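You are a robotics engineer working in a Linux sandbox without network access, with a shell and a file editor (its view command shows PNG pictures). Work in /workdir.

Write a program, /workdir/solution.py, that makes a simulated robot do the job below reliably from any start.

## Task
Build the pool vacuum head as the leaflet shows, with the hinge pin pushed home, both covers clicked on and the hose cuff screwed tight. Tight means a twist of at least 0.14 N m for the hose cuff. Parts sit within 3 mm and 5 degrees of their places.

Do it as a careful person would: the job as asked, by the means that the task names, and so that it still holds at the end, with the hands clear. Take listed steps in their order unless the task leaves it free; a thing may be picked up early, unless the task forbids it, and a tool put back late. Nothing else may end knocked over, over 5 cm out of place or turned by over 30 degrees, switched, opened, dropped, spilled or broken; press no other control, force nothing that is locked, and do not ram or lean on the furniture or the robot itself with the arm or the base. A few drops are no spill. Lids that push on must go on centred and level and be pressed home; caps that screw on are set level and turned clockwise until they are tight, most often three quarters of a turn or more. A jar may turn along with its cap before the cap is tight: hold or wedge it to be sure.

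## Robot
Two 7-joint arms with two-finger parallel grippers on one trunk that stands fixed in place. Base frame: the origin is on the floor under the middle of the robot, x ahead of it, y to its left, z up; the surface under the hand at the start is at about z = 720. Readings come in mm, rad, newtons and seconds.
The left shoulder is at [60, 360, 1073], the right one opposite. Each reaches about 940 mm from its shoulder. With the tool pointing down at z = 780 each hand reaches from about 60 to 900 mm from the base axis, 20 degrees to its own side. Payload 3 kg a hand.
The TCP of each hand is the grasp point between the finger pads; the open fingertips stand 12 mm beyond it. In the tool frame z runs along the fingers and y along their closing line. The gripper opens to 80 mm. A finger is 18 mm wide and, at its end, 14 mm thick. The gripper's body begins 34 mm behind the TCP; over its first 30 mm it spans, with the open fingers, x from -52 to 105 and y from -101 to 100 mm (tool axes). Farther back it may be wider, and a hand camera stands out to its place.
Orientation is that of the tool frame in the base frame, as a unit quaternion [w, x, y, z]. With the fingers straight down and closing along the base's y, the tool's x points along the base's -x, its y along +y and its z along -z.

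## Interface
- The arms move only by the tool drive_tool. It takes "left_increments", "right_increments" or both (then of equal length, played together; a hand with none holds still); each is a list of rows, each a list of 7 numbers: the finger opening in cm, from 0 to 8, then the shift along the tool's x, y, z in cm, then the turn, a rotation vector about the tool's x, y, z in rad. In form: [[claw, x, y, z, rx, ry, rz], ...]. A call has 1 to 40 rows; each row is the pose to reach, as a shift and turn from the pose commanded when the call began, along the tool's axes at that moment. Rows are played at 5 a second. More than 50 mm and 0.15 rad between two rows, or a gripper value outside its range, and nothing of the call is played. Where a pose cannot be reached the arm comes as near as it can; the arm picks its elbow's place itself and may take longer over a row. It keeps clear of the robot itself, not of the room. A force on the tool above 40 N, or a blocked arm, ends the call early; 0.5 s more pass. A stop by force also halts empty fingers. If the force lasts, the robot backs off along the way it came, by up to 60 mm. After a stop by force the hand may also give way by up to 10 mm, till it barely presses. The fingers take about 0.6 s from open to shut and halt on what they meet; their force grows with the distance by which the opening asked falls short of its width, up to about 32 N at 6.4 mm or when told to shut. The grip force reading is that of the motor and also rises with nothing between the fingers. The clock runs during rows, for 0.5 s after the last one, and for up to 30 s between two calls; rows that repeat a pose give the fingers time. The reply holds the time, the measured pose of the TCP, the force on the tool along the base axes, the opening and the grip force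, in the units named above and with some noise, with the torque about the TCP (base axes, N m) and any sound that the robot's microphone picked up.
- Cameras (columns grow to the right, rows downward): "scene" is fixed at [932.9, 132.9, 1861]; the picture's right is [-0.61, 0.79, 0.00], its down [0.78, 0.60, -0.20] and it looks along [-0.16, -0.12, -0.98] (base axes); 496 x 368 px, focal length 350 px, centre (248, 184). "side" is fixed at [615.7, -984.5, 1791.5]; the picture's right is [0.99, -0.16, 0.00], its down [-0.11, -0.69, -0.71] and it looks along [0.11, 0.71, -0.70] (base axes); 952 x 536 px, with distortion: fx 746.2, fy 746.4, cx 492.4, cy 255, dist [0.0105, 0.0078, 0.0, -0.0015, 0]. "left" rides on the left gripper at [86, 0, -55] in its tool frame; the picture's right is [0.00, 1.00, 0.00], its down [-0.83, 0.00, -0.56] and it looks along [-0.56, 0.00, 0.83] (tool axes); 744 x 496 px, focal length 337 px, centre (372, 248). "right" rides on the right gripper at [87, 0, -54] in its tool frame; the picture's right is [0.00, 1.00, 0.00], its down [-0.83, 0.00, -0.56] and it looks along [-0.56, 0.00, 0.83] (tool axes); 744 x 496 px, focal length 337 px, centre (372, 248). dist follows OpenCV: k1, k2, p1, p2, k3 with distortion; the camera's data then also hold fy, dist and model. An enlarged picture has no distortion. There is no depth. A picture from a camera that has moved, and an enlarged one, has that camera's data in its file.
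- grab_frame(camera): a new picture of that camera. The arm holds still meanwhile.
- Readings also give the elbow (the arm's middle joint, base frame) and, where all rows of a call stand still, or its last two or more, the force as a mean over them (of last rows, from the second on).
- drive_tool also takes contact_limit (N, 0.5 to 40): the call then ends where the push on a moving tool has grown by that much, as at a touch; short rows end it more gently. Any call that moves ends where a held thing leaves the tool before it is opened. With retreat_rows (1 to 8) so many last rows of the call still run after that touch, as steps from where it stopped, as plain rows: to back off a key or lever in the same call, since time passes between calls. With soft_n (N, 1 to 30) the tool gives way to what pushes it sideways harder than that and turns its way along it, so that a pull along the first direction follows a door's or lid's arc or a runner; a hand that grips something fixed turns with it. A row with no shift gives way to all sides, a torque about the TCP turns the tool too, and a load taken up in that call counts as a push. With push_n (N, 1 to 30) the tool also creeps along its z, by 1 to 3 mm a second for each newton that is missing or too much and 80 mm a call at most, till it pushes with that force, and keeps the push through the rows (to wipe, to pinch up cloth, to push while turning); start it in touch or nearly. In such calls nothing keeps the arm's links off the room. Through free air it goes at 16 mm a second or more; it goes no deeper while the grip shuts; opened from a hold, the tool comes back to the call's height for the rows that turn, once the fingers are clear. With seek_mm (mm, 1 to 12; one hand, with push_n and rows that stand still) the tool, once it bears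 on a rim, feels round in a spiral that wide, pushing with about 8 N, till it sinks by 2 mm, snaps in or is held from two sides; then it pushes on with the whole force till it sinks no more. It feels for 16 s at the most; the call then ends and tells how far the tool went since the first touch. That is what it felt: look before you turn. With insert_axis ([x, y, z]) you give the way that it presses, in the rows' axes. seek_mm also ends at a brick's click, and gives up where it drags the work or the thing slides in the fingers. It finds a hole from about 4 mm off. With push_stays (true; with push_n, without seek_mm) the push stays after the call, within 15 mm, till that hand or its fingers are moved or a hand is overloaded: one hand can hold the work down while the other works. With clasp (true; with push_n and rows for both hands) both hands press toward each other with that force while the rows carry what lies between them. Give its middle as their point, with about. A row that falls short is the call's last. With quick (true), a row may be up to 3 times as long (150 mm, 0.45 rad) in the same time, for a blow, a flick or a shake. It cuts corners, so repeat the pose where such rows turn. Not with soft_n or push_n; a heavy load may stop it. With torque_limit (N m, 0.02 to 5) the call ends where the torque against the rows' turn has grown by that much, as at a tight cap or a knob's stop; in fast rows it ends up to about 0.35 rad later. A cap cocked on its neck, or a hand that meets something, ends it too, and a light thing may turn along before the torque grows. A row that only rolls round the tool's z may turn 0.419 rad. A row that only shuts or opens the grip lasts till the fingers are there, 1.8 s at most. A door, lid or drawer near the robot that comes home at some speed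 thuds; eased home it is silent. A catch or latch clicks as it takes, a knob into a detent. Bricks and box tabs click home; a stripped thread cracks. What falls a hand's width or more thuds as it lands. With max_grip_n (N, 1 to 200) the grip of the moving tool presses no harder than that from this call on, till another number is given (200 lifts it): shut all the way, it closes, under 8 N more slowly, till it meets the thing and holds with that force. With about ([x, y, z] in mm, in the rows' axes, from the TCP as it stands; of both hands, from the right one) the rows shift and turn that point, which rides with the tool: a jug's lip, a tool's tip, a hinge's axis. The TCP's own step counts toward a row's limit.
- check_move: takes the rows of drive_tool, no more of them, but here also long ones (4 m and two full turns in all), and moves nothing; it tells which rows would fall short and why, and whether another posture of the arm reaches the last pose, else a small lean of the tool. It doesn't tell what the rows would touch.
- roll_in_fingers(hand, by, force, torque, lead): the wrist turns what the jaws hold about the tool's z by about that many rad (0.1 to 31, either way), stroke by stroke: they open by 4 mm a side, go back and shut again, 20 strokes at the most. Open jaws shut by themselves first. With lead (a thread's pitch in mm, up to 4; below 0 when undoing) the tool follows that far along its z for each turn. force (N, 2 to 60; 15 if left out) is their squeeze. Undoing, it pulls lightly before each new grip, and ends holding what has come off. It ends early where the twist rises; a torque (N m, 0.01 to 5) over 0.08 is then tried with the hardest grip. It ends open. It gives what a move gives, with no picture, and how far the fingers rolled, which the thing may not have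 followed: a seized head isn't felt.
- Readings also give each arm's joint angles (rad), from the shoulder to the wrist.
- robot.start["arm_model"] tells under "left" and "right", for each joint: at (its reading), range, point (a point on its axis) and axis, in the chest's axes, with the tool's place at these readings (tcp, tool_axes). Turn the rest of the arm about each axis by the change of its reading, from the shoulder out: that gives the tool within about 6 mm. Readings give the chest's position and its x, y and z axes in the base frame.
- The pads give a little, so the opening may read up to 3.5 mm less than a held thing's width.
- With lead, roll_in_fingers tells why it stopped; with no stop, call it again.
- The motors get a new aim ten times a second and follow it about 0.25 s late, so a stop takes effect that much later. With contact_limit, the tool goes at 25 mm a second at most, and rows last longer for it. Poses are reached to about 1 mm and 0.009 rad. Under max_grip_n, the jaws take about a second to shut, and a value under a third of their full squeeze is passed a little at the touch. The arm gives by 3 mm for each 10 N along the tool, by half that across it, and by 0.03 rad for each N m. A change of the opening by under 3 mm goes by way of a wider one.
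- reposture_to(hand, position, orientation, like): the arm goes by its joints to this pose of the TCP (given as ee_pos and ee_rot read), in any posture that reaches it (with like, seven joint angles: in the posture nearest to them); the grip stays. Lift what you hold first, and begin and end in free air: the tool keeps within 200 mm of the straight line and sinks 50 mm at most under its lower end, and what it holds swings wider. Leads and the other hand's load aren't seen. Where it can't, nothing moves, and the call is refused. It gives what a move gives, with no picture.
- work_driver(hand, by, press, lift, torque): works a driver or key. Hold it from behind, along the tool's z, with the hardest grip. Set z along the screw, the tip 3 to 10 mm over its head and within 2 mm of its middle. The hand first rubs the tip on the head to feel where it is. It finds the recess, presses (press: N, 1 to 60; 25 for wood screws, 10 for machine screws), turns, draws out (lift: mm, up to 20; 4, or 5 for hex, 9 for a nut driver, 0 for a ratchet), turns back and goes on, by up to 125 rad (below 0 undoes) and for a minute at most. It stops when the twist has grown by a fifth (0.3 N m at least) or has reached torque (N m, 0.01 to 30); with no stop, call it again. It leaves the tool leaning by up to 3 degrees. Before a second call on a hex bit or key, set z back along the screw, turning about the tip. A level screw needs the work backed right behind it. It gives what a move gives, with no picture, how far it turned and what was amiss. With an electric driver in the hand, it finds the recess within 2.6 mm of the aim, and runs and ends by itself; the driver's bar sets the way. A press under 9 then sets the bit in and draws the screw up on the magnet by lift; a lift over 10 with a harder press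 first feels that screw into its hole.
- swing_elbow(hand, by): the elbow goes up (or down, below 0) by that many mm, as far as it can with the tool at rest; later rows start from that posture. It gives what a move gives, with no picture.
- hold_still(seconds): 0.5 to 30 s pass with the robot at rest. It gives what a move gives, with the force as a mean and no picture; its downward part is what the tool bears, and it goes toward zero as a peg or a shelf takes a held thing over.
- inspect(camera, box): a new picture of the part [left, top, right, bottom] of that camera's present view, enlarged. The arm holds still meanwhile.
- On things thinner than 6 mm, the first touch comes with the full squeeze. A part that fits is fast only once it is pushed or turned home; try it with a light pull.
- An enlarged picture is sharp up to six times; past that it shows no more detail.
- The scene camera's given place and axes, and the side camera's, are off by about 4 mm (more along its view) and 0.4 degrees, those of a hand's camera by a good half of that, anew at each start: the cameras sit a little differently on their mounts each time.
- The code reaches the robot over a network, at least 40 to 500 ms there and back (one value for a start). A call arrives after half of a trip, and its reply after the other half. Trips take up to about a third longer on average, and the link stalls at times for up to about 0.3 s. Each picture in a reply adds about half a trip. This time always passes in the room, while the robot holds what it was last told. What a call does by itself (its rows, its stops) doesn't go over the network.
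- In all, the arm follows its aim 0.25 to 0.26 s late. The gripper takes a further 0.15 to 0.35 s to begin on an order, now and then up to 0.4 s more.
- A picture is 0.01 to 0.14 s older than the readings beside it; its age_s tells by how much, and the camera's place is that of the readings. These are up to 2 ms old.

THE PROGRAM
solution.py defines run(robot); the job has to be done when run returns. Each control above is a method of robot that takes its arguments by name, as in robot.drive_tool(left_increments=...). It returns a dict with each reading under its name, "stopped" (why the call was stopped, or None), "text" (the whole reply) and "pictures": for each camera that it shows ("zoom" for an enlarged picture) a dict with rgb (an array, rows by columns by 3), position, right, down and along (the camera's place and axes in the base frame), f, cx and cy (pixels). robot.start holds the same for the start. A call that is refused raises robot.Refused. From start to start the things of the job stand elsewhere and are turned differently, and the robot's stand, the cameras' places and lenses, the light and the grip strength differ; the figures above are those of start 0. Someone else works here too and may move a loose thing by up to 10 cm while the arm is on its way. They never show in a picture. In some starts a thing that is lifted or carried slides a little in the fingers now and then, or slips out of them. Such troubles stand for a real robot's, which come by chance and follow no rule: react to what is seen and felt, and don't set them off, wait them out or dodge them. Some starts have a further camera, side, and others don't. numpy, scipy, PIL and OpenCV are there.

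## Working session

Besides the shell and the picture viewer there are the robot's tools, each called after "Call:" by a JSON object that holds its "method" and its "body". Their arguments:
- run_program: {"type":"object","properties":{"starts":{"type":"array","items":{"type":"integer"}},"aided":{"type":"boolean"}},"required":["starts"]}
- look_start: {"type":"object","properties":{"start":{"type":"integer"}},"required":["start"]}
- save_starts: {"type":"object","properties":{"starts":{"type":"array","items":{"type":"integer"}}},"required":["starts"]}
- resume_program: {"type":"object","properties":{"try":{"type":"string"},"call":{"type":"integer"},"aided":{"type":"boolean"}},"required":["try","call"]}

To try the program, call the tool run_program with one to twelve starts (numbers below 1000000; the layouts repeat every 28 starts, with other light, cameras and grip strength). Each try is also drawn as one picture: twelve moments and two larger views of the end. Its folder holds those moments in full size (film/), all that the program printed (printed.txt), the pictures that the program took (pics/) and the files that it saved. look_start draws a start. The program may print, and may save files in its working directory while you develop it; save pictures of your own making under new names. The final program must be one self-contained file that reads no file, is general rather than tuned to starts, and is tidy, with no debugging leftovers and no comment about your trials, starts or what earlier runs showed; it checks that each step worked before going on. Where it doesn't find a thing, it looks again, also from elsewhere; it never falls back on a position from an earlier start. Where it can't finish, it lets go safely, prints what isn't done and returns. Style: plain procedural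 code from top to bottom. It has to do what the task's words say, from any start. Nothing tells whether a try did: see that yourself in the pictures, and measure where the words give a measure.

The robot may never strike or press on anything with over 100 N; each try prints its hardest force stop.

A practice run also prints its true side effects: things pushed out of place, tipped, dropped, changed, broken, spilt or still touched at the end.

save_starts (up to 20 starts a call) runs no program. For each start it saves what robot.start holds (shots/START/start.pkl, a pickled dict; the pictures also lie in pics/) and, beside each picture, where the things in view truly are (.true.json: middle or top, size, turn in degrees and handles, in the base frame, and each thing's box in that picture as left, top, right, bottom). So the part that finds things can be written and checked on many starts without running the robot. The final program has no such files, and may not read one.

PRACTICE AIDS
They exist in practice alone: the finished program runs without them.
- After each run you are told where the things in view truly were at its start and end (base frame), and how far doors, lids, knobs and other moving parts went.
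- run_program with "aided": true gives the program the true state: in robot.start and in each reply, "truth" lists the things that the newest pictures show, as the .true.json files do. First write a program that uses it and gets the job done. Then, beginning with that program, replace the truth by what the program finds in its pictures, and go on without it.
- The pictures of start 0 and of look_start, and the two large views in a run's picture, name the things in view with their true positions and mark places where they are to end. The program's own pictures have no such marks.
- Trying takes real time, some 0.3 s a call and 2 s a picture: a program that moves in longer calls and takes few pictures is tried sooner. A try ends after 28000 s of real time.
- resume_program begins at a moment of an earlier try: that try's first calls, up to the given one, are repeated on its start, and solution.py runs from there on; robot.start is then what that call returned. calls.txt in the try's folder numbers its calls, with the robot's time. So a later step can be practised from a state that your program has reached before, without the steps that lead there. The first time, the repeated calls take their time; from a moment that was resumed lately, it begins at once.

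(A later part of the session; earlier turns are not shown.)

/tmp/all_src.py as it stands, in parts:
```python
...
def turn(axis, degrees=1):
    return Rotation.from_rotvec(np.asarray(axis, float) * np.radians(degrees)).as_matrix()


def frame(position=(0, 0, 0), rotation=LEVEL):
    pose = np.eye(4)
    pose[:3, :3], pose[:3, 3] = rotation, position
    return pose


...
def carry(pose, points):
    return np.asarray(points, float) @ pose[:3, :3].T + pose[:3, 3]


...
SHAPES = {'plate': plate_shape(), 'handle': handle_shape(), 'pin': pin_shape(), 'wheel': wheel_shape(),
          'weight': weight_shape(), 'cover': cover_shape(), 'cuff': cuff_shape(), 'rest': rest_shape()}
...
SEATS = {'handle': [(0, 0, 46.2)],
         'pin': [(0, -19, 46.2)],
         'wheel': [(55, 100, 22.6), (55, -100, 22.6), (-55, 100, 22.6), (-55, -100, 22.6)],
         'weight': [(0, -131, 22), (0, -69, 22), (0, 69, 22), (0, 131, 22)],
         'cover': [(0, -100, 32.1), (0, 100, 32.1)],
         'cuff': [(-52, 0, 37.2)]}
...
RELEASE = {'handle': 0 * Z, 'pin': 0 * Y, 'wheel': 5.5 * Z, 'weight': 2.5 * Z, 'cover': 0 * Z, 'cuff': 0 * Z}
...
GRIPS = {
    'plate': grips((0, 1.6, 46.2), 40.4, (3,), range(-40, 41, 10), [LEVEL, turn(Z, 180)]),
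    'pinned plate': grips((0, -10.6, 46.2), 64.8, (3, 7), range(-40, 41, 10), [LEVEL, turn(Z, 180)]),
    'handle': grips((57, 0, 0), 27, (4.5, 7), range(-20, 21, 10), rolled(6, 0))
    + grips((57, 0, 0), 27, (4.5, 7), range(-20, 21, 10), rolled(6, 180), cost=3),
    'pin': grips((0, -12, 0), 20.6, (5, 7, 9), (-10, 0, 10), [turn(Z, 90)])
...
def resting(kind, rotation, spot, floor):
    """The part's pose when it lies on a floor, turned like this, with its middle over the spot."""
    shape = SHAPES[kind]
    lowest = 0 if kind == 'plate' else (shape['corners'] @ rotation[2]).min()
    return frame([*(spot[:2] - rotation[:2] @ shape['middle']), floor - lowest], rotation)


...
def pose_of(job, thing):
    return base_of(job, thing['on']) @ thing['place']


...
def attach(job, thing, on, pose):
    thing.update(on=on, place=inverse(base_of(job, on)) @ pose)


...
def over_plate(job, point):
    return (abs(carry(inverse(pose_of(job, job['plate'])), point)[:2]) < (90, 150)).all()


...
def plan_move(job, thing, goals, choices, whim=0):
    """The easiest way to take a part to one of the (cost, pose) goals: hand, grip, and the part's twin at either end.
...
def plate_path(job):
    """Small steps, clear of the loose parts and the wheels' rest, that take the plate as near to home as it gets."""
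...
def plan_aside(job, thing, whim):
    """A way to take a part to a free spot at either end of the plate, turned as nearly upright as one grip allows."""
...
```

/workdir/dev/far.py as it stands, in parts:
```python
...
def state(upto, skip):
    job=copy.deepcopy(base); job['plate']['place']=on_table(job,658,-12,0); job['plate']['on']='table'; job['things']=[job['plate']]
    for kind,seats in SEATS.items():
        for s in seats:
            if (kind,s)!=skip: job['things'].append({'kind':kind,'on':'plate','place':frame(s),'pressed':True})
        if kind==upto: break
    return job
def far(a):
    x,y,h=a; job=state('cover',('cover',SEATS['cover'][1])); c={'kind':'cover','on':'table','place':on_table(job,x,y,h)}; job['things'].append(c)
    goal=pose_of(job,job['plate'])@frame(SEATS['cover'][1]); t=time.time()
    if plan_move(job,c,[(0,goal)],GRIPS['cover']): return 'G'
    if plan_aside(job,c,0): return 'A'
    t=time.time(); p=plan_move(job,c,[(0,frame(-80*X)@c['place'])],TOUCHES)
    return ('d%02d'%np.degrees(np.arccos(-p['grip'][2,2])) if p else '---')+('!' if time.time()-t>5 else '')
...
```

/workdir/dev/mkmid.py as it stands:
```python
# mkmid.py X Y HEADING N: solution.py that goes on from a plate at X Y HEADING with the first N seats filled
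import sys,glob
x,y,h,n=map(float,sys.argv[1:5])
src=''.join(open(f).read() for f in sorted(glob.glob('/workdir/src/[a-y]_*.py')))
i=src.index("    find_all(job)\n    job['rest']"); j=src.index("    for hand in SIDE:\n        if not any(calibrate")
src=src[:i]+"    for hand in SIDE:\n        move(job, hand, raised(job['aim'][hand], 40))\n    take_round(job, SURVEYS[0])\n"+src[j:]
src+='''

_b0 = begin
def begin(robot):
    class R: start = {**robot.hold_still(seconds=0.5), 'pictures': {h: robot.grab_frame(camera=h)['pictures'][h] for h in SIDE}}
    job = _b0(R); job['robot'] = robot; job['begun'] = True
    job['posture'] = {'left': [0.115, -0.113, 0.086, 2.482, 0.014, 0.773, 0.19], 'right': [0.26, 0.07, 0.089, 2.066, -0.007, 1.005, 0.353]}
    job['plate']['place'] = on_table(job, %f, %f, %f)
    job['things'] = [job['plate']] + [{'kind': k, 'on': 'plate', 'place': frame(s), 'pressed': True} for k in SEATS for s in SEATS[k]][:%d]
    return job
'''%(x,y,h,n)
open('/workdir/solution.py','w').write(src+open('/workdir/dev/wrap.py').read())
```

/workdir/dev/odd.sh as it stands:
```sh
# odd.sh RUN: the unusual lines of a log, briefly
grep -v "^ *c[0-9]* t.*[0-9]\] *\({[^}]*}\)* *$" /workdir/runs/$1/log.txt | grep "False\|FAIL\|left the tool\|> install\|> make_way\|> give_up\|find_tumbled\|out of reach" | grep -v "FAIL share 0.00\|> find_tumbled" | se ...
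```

```bash
cd /workdir && d=$(ls -d runs/047* | tail -1); echo $d; grep -n "" $d/log.txt | cut -c1-230 | sed -n '/> make_way/,/< make_way/p' | head -60; python dev/mkmid.py 658 -11 0 9
```

```text
runs/047_start2099
69:  > make_way 
70:    > shift_plate 
71:    < shift_plate False
72:    c64 t569 r 17 [449.8, -419.2, 999.8] gap 80.1 F [0.0, 0.3, 0.4] Tz -0.02   
73:    c65 t572 l 16 [885.5, 490.9, 832.8] gap 13.3 F [-0.2, -0.1, 0.8] Tz 0.01   
74:    p[28] cover table OK share 0.76* col 0.99 moved [ 1.2 -0.7 -0.  -0.1  0.  -0. ]  true_err [-0.8  0.2  0.7]
75:    c67 t574 l 4 [884.5, 490.4, 763.2] gap 13.3 F [-0.8, 1.0, 0.0] Tz -0.01   
76:    p[29] cover table OK share 0.78* col 0.99 moved [-0.8  0.1 -0.  -0.1  0.   0.3]  true_err [-0.   0.3  0.7]
77:    c69 t575 l 3 [885.1, 491.2, 762.9] gap 13.3 F [-0.6, -0.3, -0.5] Tz 0.0   
78:    c70 t578 l 15 [885.0, 491.3, 738.8] gap 13.3 F [0.1, 0.6, 0.1] Tz -0.02 {'contact_limit': 3} STOP  the force on the tool changed by as muc 
79:    c71 t583 l 19 [805.0, 491.0, 738.7] gap 13.3 F [-0.4, 0.5, 4.4] Tz 0.02 {'push_n': 4, 'insert_axis': [0.42793160789834933, 0.003191818066370359, 0.9038054830874627]}  
80:    c72 t584 l 6 [805.2, 491.8, 781.9] gap 13.3 F [0.7, -0.2, 0.1] Tz 0.01   
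81:    > survey 
82:      c73 t588 l 14 [639.9, 259.8, 1010.0] gap 13.3 F [-0.3, -0.6, 0.1] Tz 0.0   
83:      c75 t590 r 10 [640.5, -259.2, 1010.4] gap 80.1 F [-0.1, 0.7, 0.2] Tz -0.03   
84:      p[30] plate table OK share 0.80* col 0.98 moved [-1.3 -0.6  0.  -0.   0.  -0.2]  true_err [-1.3 -0.4  0.3]
85:      p[30] cuff table FAIL share 0.00* col 0.00 moved [0. 0. 0. 0. 0. 0.]  true_err [-0.1 -0.   0.1]
86:      p[31] cuff table OK share 0.82* col 1.00 moved [-0.3  0.1 -0.  -0.  -0.  -0. ]  true_err [ 0.2 -0.   0.1]
87:      p[30] cover table FAIL share 0.11* col 0.40 moved [ 0.4  3.5 -0.  -0.   0.   3.4]  true_err [77.4 -4.2  0.7]
88:      p[31] cover table FAIL share 0.00* col 0.00 moved [0. 0. 0. 0. 0. 0.]  true_err [77.  -0.7  0.7]
89:      > find_tumbled cover [887.1 479.4 730.9]
90:        c77 t594 r 10 [449.6, -419.6, 999.8] gap 80.1 F [0.4, 0.0, -0.2] Tz -0.02   
91:        c78 t596 l 12 [752.6, 558.2, 960.4] gap 13.3 F [-0.5, 0.5, -0.5] Tz 0.01   
92:        c80 t600 l 16 [767.6, 378.9, 960.9] gap 13.3 F [-0.1, -0.3, 0.1] Tz 0.04   
93:      < find_tumbled True [32, 33] 0.70/0.70*/0.26/0.11 [ 884.7  479.9  720.     0.5   -0.1 -166.4] true_err [-0.4 -0.1  0.5] 8s
94:      > inspect 
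95:        c82 t604 l 12 [451.1, 419.5, 1000.0] gap 13.3 F [0.0, 0.3, -0.4] Tz 0.03   
96:        c83 reposture_to {'hand': 'right', 'position': [449.6, -419.9, 999.8], 'orientation': [0.0, 0.001, 1.0, -0.002], 'like': [0.26, 0.07, 0.089, 2.066, -0.007, 1.005, 0.353]} time_s: 606.1 | left_ee_pos: [450.8, 419.4, 1000
97:        c84 t610 r 16 [641.0, 0.8, 922.1] gap 80.1 F [-0.5, 0.7, 0.3] Tz 0.0   
98:        c86 t613 r 12 [638.2, -21.5, 924.0] gap 80.1 F [0.4, 0.4, -0.6] Tz -0.02   
99:        c88 t616 r 13 [657.9, -34.2, 923.6] gap 80.1 F [0.3, 1.0, -0.1] Tz 0.06   
100:        p[34, 35, 36] plate table OK share 0.80* col 0.95 moved [ 1.   0.4 -0.1  0.   0.   0.2]  true_err [-0.3 -0.   0.2]
101:        p[34, 35, 36] handle plate OK share 0.82* col 1.00 moved [0.1 0.1 0.4 0.3 0.3 0. ] place [-0.1  0.5 46. ] true_err [ 0.1 -0.1  0.1]
102:        p[34, 35, 36] pin plate OK share 0.78* col 0.95 moved [ 0.   0.4 -0.2  0.2  0.   0. ] place [  0.3 -19.3  45.7] true_err [ 0.1  0.1 -0. ]
103:        p[34, 35, 36] wheel plate OK share 0.84* col 0.99 moved [0.2 0.1 0.1 0.3 0.  0.1] place [ 55.8 100.7  23. ] true_err [0.4 0.7 0.1]
104:        p[34, 35, 36] wheel plate OK share 0.87* col 1.00 moved [0.1 0.1 0.1 0.4 0.  0.1] place [-54.6 100.2  23.2] true_err [0.1 1.1 0.5]
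105:        p[34, 35, 36] weight plate OK share 0.95* col 0.99 moved [-0.1 -0.1  0.4 -0.2  0.2  0.1] place [-0.  68.9 21.3] true_err [-0.4  0.9 -0.6]
106:        p[34, 35, 36] weight plate OK share 0.92* col 0.90 moved [-0.2 -0.1  0.3  0.3  0.5  0.2] place [ -0.5 131.6  21.2] true_err [ 0.1  0.5 -0.7]
107:        p[34, 35, 36] cover plate OK share 0.76* col 0.97 moved [ 0.1  0.2  0.4 -0.1  0.3 -0.2] place [  -0.2 -100.    32.5] true_err [-0.5 -0.1  0.2]
108:      < inspect None
109:    < survey lacking [] plate[658 -13 754] cuff[ 705 -243  748] cover[885 480 731]
110:  < make_way None
```

Call:
{"method": "resume_program", "body": {"try": "046_start2109", "call": 241, "aided": true}}

```text
start 2109: the program ran to its end; ended at 1089 s after 319 calls; force stops 0; side effects: none; picture: runs/048_start2109/film.png
truly, at the start (base frame, mm): vacuum head plate middle [748.0, 43.0, 749.0], turned -82.0 degrees; pole handle middle [691.0, -192.0, 733.0], turned -95.0 degrees; hinge pin middle [609.0, -297.0, 730.0], turned -67.0 degrees; vacuum head wheel middle [814.0, -224.0, 748.0], turned -69.0 degrees; ballast weight middle [667.0, 434.0, 728.0], turned -79.0 degrees; vacuum head wheel middle [835.0, -281.0, 748.0], turned -69.0 degrees; ballast weight middle [672.0, 359.0, 728.0], turned -88.0 degrees; vacuum head wheel middle [854.0, -337.0, 748.0], turned -69.0 degrees; ballast weight middle [608.0, 301.0, 728.0], turned -83.0 degrees; vacuum head wheel middle [878.0, -393.0, 748.0], turned -69.0 degrees; ballast weight middle [621.0, 233.0, 728.0], turned -95.0 degrees; wheel cover middle [860.0, 428.0, 730.0], turned -93.0 degrees; wheel cover middle [842.0, 296.0, 730.0], turned -91.0 degrees; hose cuff middle [699.0, -287.0, 748.0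], turned -57.0 degrees
truly, at the end (base frame, mm): vacuum head plate middle [664.0, -57.0, 749.0], turned -88.0 degrees; pole handle middle [722.0, -55.0, 766.0], turned -88.0 degrees; hinge pin middle [664.0, -71.0, 766.0], turned -87.0 degrees; vacuum head wheel middle [722.0, -154.0, 743.0], turned -88.0 degrees; ballast weight middle [660.0, 12.0, 742.0], turned -88.0 degrees; vacuum head wheel middle [715.0, 46.0, 743.0], turned -88.0 degrees; ballast weight middle [669.0, -188.0, 742.0], turned -88.0 degrees; vacuum head wheel middle [605.0, 40.0, 743.0], turned -88.0 degrees; ballast weight middle [666.0, -126.0, 742.0], turned -88.0 degrees; vacuum head wheel middle [612.0, -158.0, 743.0], turned -88.0 degrees; ballast weight middle [658.0, 74.0, 742.0], turned -88.0 degrees; wheel cover middle [668.0, -157.0, 763.0], turned -88.0 degrees; wheel cover middle [660.0, 43.0, 763.0], turned -88.0 degrees; hose cuff middle [612.0, -59.0, 778.0], turned 144.0 degrees; slotted lateral middle [761.0, -552.0, 734.0], turned -87.0 degrees; slotted lateral middle [751.0, -618.0, 734.0], turned -92.0 degrees
pictures 99 calls 319 real 902 failed fits 3 {'drops': 1, 'surveys': 4, 'inspects': 6, 'installs': 9, 'aside': 2, 'pushes': 4, 'giveup': 3, 'short': 0, 'repost': 6, 'tumbled': 8}
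```

```bash
cd /workdir && cp dev/solution_044.py solution.py; sh dev/odd.sh 048_start2109 190; grep -n "plan \|> install\|> give_up\|< put_in" runs/048_start2109/log.txt | cut -c1-170
```

```text
   < find_tumbled True [17, 18, 19] 0.92/0.92/0.39/0.40/0.91/0.42/0.92*/0.91/0.32 [ 698.9 -287.3  719.5   -0.1   -0.2   41.8] true_err [-0.2 -0.3 -0.5] 11s
   < find_tumbled True [20, 21] 0.85*/0.85/0.25/0.39/0.14/0.13/0.17/0.12/0.15 [842.  295.8 718.6  -0.   -0.6  -0.8] true_err [-0.1 -0.2 -0.9] 10s
   < find_tumbled True [22, 23] 0.85*/0.85/0.10/0.14/0.26/0.21/0.38/0.14/0.13 [859.4 427.4 720.2  -0.1   0.   -3.4] true_err [-0.6 -0.6  0.7] 8s
   < find_tumbled True [24, 25, 26] 0.63/0.53/0.78*/0.71/0.52/0.54/0.51/0.63/0.59 [ 631.8  146.4  728.7   -0.2  126.  -128.5] true_err [-0.2 -0.6 -1.3] 11s
I 'weight', (0, 131, 22), 0
   > make_way 
I 'weight', (0, 131, 22), 3
   > make_way 
   < shift_plate False
   < find_tumbled True [35, 36, 37] 0.75/0.53/0.82/0.46/0.65/0.48/0.82*/0.39/0.41 [675.5 262.8 726.5  -0.2  -0.    0.9] true_err [ 0.5 -0.2 -1.5] 11s
I 'cover', (0, -100, 32.1), 0
   < put_in False
   > give_up 
   < find_tumbled True [51, 52] 0.86/0.86/0.18/0.12/0.33/0.19/0.18/0.86* [859.2 427.9 720.   -0.2   0.3 177.4] true_err [ 0.1 -0.   0.5] 10s
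I 'cover', (0, 100, 32.1), 0
   < put_in False
   > give_up 
   < find_tumbled True [66, 67] 0.87/0.87*/0.22/0.87/0.12/0.14/0.08/0.14/0.19 [842.1 295.8 719.6  -0.2  -0.4  -0.8] true_err [-0.  -0.2  0.1] 9s
I 'cover', (0, 100, 32.1), 3
   c209 t852 l 15 [766.6, 189.7, 816.4] gap 0.0  the held thing left the tool; the comma 
   < put_in False
   > give_up 
   < find_tumbled True [75, 76] 0.85/0.85/0.22/0.13/0.85*/0.18/0.24 [842.6 295.3 720.   -0.2  -0.1 178.7] true_err [-0.4  0.3  0.5] 8s
64:> install ('weight', (0, 131, 22), 0, 'real 374 s')
68:        plan plate [657.8 -11.2 753.5] right cost 1.3 grip [  0.  -10.6 -49.2   0.    0.    0. ]
86:> install ('weight', (0, 131, 22), 3, 'real 410 s')
91:      plan weight [631.8 146.4 728.7] left cost 33.3 grip [ -0.    9.5  -5.5  46.7  46.7 -80.9]
115:> install ('weight', (0, 131, 22), 6, 'real 446 s')
117:    plan weight [675.5 262.8 726.5] left cost 6.6 grip [  0.   0. -11.   0.   0.   0.]
142:  < put_in True
168:> install ('cover', (0, -100, 32.1), 0, 'real 495 s')
170:    plan cover [859.4 427.4 730.7] left cost 2.4 grip [  0.    0.  -20.5   0.  -15.    0. ]
183:  < put_in False
184:  > give_up 
222:> install ('cover', (0, -100, 32.1), 3, 'real 550 s')
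224:    plan cover [859.1 428.  730.5] left cost 4.5 grip [  0.    0.  -20.5   0.  -10.    0. ]
250:  < put_in True
259:> install ('cover', (0, 100, 32.1), 0, 'real 595 s')
261:    plan cover [843.6 295.5 729.1] left cost 2.1 grip [  0.    0.  -20.5   0.   -5.    0. ]
272:  < put_in False
273:  > give_up 
307:> install ('cover', (0, 100, 32.1), 3, 'real 637 s')
309:    plan cover [842.  295.8 730.1] left cost 2.7 grip [  0.    0.  -20.5   0.  -15.    0. ]
322:  < put_in False
323:  > give_up 
356:> install ('cover', (0, 100, 32.1), 6, 'real 676 s')
358:    plan cover [842.6 295.3 730.5] left cost 4.5 grip [  0.    0.  -20.5   0.  -15.    0. ]
384:  < put_in True
393:> install ('cuff', (-52, 0, 37.2), 0, 'real 705 s')
395:    plan cuff [ 698.5 -287.3  747.5] right cost 0.0 grip [  0.   0. -43.   0.   0.   0.]
422:  < put_in True
```

```bash
cd /workdir && sed -n '168,190p;259,280p;316,328p' runs/048_start2109/log.txt | cut -c1-200
```

```text
> install ('cover', (0, -100, 32.1), 0, 'real 495 s')
  > grasp 
    plan cover [859.4 427.4 730.7] left cost 2.4 grip [  0.    0.  -20.5   0.  -15.    0. ]
    c124 t686 r 17 [450.0, -420.2, 1000.3] gap 79.2 F [-1.0, -0.4, -0.3] Tz -0.03   
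    c125 reposture_to {'hand': 'left', 'position': [450.2, 420.4, 1000.4], 'orientation': [-0.001, -0.001, 1.0, 0.003], 'like': [0.115, -0.113, 0.086, 2.482, 0.014, 0.773, 0.19]} time_s: 688.1 | left_
    c126 t692 l 15 [859.6, 426.4, 831.1] gap 28.3 F [0.7, 0.5, 0.2] Tz 0.03   
    p[47] cover table OK share 0.87* col 0.98 moved [-0.1  0.7 -0.1 -0.  -0.1 -0.1]  true_err [-0.6  0.2  0.6]
    c128 t694 l 4 [858.9, 428.0, 762.1] gap 28.3 F [0.5, 0.4, 0.7] Tz 0.01   
    p[48] cover table OK share 0.77* col 0.98 moved [-0.4 -0.5 -0.1 -0.  -0.   0.2]  true_err [-1.  -0.3  0.5]
    c130 t696 l 3 [858.7, 428.0, 763.1] gap 28.3 F [0.5, -0.8, 0.4] Tz -0.03   
    c131 t698 l 3 [858.8, 427.9, 740.1] gap 28.3 F [-0.2, -0.6, 0.6] Tz 0.01 {'contact_limit': 5}  
    c132 t699 l 4 [858.8, 427.8, 740.3] gap 13.4 F [-0.3, 0.0, -0.8] Tz 0.03   
  < grasp True
  > put_in 
    c133 t701 l 5 [858.9, 427.7, 756.6] gap 0.3 F [-0.1, -0.4, 0.0] Tz -0.01   
  < put_in False
  > give_up 
    > set_down 
      c134 t703 l 4 [858.9, 427.7, 756.5] gap 28.1 F [0.1, -0.2, 0.3] Tz 0.0   
      c135 t705 l 6 [858.1, 427.4, 801.3] gap 28.1 F [-0.1, -0.4, -0.2] Tz 0.0   
    < set_down None
    > survey 
      c136 t708 l 13 [640.2, 261.4, 1012.0] gap 28.1 F [-0.5, 0.2, 0.3] Tz 0.0   
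> install ('cover', (0, 100, 32.1), 0, 'real 595 s')
  > grasp 
    plan cover [843.6 295.5 729.1] left cost 2.1 grip [  0.    0.  -20.5   0.   -5.    0. ]
    c173 t783 l 16 [843.9, 295.4, 831.4] gap 28.6 F [0.3, 0.4, -1.1] Tz 0.0   
    p[62] cover table OK share 0.86* col 0.99 moved [-1.9  0.1  0.1 -0.   0.  -0. ]  true_err [-0.3 -0.4 -0.9]
    c175 t785 l 4 [841.4, 295.7, 762.3] gap 28.6 F [-0.2, 0.1, -0.6] Tz 0.01   
    p[63] cover table OK share 0.86* col 0.98 moved [-0.6  0.4  0.1  0.   0.1  0. ]  true_err [-0.9 -0.1 -0.7]
    c177 t786 l 3 [841.3, 295.8, 762.4] gap 28.6 F [-0.2, 0.1, -0.2] Tz 0.0   
    c178 t788 l 3 [840.5, 296.1, 740.0] gap 28.6 F [0.3, 0.4, -0.4] Tz -0.02 {'contact_limit': 5}  
    c179 t790 l 4 [840.6, 296.2, 740.1] gap 13.1 F [-0.4, 0.2, 0.3] Tz 0.0   
  < grasp True
  > put_in 
    c180 t792 l 5 [841.1, 296.0, 755.8] gap 0.0 F [-1.3, -0.2, -0.5] Tz -0.01   
  < put_in False
  > give_up 
    > set_down 
      c181 t794 l 4 [841.1, 296.0, 755.7] gap 27.9 F [0.9, 0.7, 0.7] Tz -0.01   
      c182 t796 l 6 [840.5, 296.2, 800.3] gap 27.9 F [0.6, -0.2, -0.8] Tz 0.04   
    < set_down None
    > survey 
      c183 t799 l 12 [639.3, 258.4, 1010.0] gap 27.9 F [-1.0, 0.4, 0.8] Tz 0.01   
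      c185 t802 r 10 [639.6, -258.8, 1009.4] gap 79.2 F [0.6, -0.3, -0.8] Tz 0.03   
    c206 t846 l 3 [841.5, 296.6, 739.7] gap 27.9 F [0.3, 0.2, 0.0] Tz 0.02 {'contact_limit': 5}  
    c207 t848 l 4 [841.5, 296.6, 739.6] gap 13.8 F [-0.7, 0.0, -0.8] Tz 0.01   
  < grasp True
  > put_in 
    c208 t850 l 5 [841.6, 295.9, 756.2] gap 13.8 F [-0.6, -0.4, -0.8] Tz -0.04   
    c209 t852 l 15 [766.6, 189.7, 816.4] gap 0.0 F [-1.2, -1.8, 0.4] Tz 0.07  STOP  the held thing left the tool; the comma 
  < put_in False
  > give_up 
    > set_down 
      c210 t854 l 4 [767.8, 193.1, 815.4] gap 27.9 F [-0.5, -0.9, -0.7] Tz 0.0   
      c211 t856 l 6 [767.6, 193.3, 859.5] gap 27.9 F [0.2, 0.5, -0.1] Tz 0.04   
    < set_down None
    > survey 
```

```bash
cd /workdir && cat > dev/beside.py <<'EOF'
exec(open('/workdir/dev/far.py').read().split("def far")[0])
def case(a):
    kind,edge,along,rot=a
    job=state(kind,(kind,SEATS[kind][-1])); P=pose_of(job,job['plate'])
    n=np.array({'+y':Y,'-y':-Y,'+x':X}[edge]); t=np.cross(Z,n); half=150 if 'y' in edge else 90
    R=turn(Z,0 if 'y' in edge else 90)@turn(Z,rot[0])@turn(X,rot[1])
    pose=resting(kind,R,np.zeros(2),0); d=half+0.3-(carry(pose,SHAPES[kind]['corners'])@n).min()
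    pose=P@frame(d*n+along*half*t)@pose; th={'kind':kind}; job['things'].append(th)
    attach(job,th,'plate' if over_plate(job,carry(pose,SHAPES[kind]['middle'])) else 'table',pose)
    out=''
    for _ in range(3):
        goal=pose_of(job,job['plate'])@frame(SEATS[kind][-1]+RELEASE[kind])
        if plan_move(job,th,[(0,goal)],GRIPS[kind]): return out+'G'
        path=plate_path(job)
        if len(path)>3 and plan_move(job,job['plate'],[(0,path[-1])],GRIPS['pinned plate' if kind not in('handle','pin') else 'plate']):
            job['plate']['place']=path[-1]; out+='s'; continue
        return out+('A' if plan_aside(job,th,0) else 'DEAD')
    return out+'LOOP'
if __name__=='__main__':
  with Pool(2) as Pl:
    for kind,rots in (('weight',[(0,0),(0,90),(90,90)]),('wheel',[(0,0),(90,0),(0,63),(0,-63)]),('cuff',[(0,0),(0,90),(90,90)]),('pin',[(0,0),(90,0),(180,0)]),('handle',[(0,0),(0,90)])):
        for rot in rots:
            cs=[(kind,e,al,rot) for e in('+y','-y','+x') for al in(0,0.6)]
            print(kind,rot,' '.join('%s%.1f:%-6s'%(c[1],c[2],r) for c,r in zip(cs,Pl.map(case,cs,1))),flush=True)
EOF
OMP_NUM_THREADS=1 timeout 570 python dev/beside.py
```

```text
weight (0, 0) +y0.0:sG     +y0.6:G      -y0.0:sG     -y0.6:G      +x0.0:sG     +x0.6:sG    
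weight (0, 90) +y0.0:sA     +y0.6:sA     -y0.0:sA     -y0.6:sA     +x0.0:sA     +x0.6:sA    
weight (90, 90) +y0.0:sA     +y0.6:sA     -y0.0:sA     -y0.6:sA     +x0.0:sA     +x0.6:sA    
wheel (0, 0) +y0.0:G      +y0.6:G      -y0.0:G      -y0.6:G      +x0.0:sG     +x0.6:G     
wheel (90, 0) +y0.0:G      +y0.6:G      -y0.0:G      -y0.6:G      +x0.0:G      +x0.6:G     
wheel (0, 63) +y0.0:sA     +y0.6:sA     -y0.0:sA     -y0.6:sA     +x0.0:sA     +x0.6:sA    
wheel (0, -63) +y0.0:sA     +y0.6:sA     -y0.0:sA     -y0.6:sA     +x0.0:sA     +x0.6:sA    
cuff (0, 0) +y0.0:G      +y0.6:G      -y0.0:G      -y0.6:G      +x0.0:G      +x0.6:G     
cuff (0, 90) +y0.0:sA     +y0.6:sA     -y0.0:sA     -y0.6:sA     +x0.0:sA     +x0.6:sA    
cuff (90, 90) +y0.0:sA     +y0.6:sA     -y0.0:sA     -y0.6:sA     +x0.0:sA     +x0.6:sA    
pin (0, 0) +y0.0:G      +y0.6:G      -y0.0:G      -y0.6:G      +x0.0:sG     +x0.6:G     
pin (90, 0) +y0.0:sG     +y0.6:sG     -y0.0:sG     -y0.6:G      +x0.0:sG     +x0.6:sG    
pin (180, 0) +y0.0:G      +y0.6:G      -y0.0:sG     -y0.6:G      +x0.0:sG     +x0.6:G     
handle (0, 0) +y0.0:sG     +y0.6:sG     -y0.0:sG     -y0.6:sG     +x0.0:sG     +x0.6:sG    
handle (0, 90) +y0.0:sA     +y0.6:sA     -y0.0:sA     -y0.6:sA     +x0.0:sA     +x0.6:sA    
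```

```bash
cd /workdir && cat src/[a-y]_*.py > solution.py && cp solution.py dev/solution_049.py && wc -l solution.py && awk 'length>120' solution.py | wc -l && python -m pyflakes solution.py; python -c "import ast;ast.parse(open('solution.py').read())"; diff dev/solution_044.py solution.py
```

```text
1687 solution.py
0
332a333,335
> # The fingertips just over a cover's flat top, from where they can slide it along the table.
> TOUCHES = [touch for x in (-72, 0, 72) for touch in
>            grips((x, 29, 21), 0, (0,), range(-45, 46, 5), [turn(Z, heading) for heading in range(0, 360, 30)])]
889c892
<     return (abs(carry(inverse(pose_of(job, job['plate'])), point)[:2]) < (100, 160)).all()
---
>     return (abs(carry(inverse(pose_of(job, job['plate'])), point)[:2]) < (90, 150)).all()
1300,1301c1303,1304
< def grasp(job, plan):
<     """Looks at a part from two heights, comes down on it and shuts the fingers. Tells whether they hold it."""
---
> def approach(job, plan):
>     """Brings the hand over a part, looking at it from two heights. Tells whether the part is still there."""
1306,1308c1309,1316
<     for _ in range(2):
<         if not (locate(job, hand, thing) and move(job, hand, over(job, thing, grip))):
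<             return False
---
>     return all(locate(job, hand, thing) and move(job, hand, over(job, thing, grip)) for _ in range(2))
> 
> 
> def grasp(job, plan):
>     """Comes down on a part and shuts the fingers. Tells whether they hold it."""
>     hand, thing, grip = plan['hand'], plan['thing'], plan['pick'] @ plan['grip']
>     if not approach(job, plan):
>         return False
1380a1389,1399
> def draw_nearer(job, cover, whim):
>     """Slides a cover that lies too far out to be gripped toward the robot, with the fingertips lightly on its top."""
>     pull = frame(-80 * X)
>     plan = plan_move(job, cover, [(0, pull @ pose_of(job, cover))], TOUCHES, whim)
>     if plan and approach(job, plan):
>         hand = plan['hand']
>         if not move(job, hand, raised(pose_of(job, cover) @ plan['pick'] @ plan['grip'], -10), 2.5, contact_limit=3):
>             move(job, hand, pull @ job['aim'][hand], 5, push_n=4, insert_axis=(-Z @ job['aim'][hand][:3, :3]).tolist())
>         move(job, hand, raised(job['aim'][hand], 45), 15)
> 
> 
1392,1393c1411,1414
<     else:
<         survey(job)
---
>         return
>     if not plan and thing['kind'] == 'cover' and middle_of(job, thing)[0] > HOME[0] + 150:
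>         draw_nearer(job, thing, whim)
>     survey(job)
python3.13: No module named pyflakes
```

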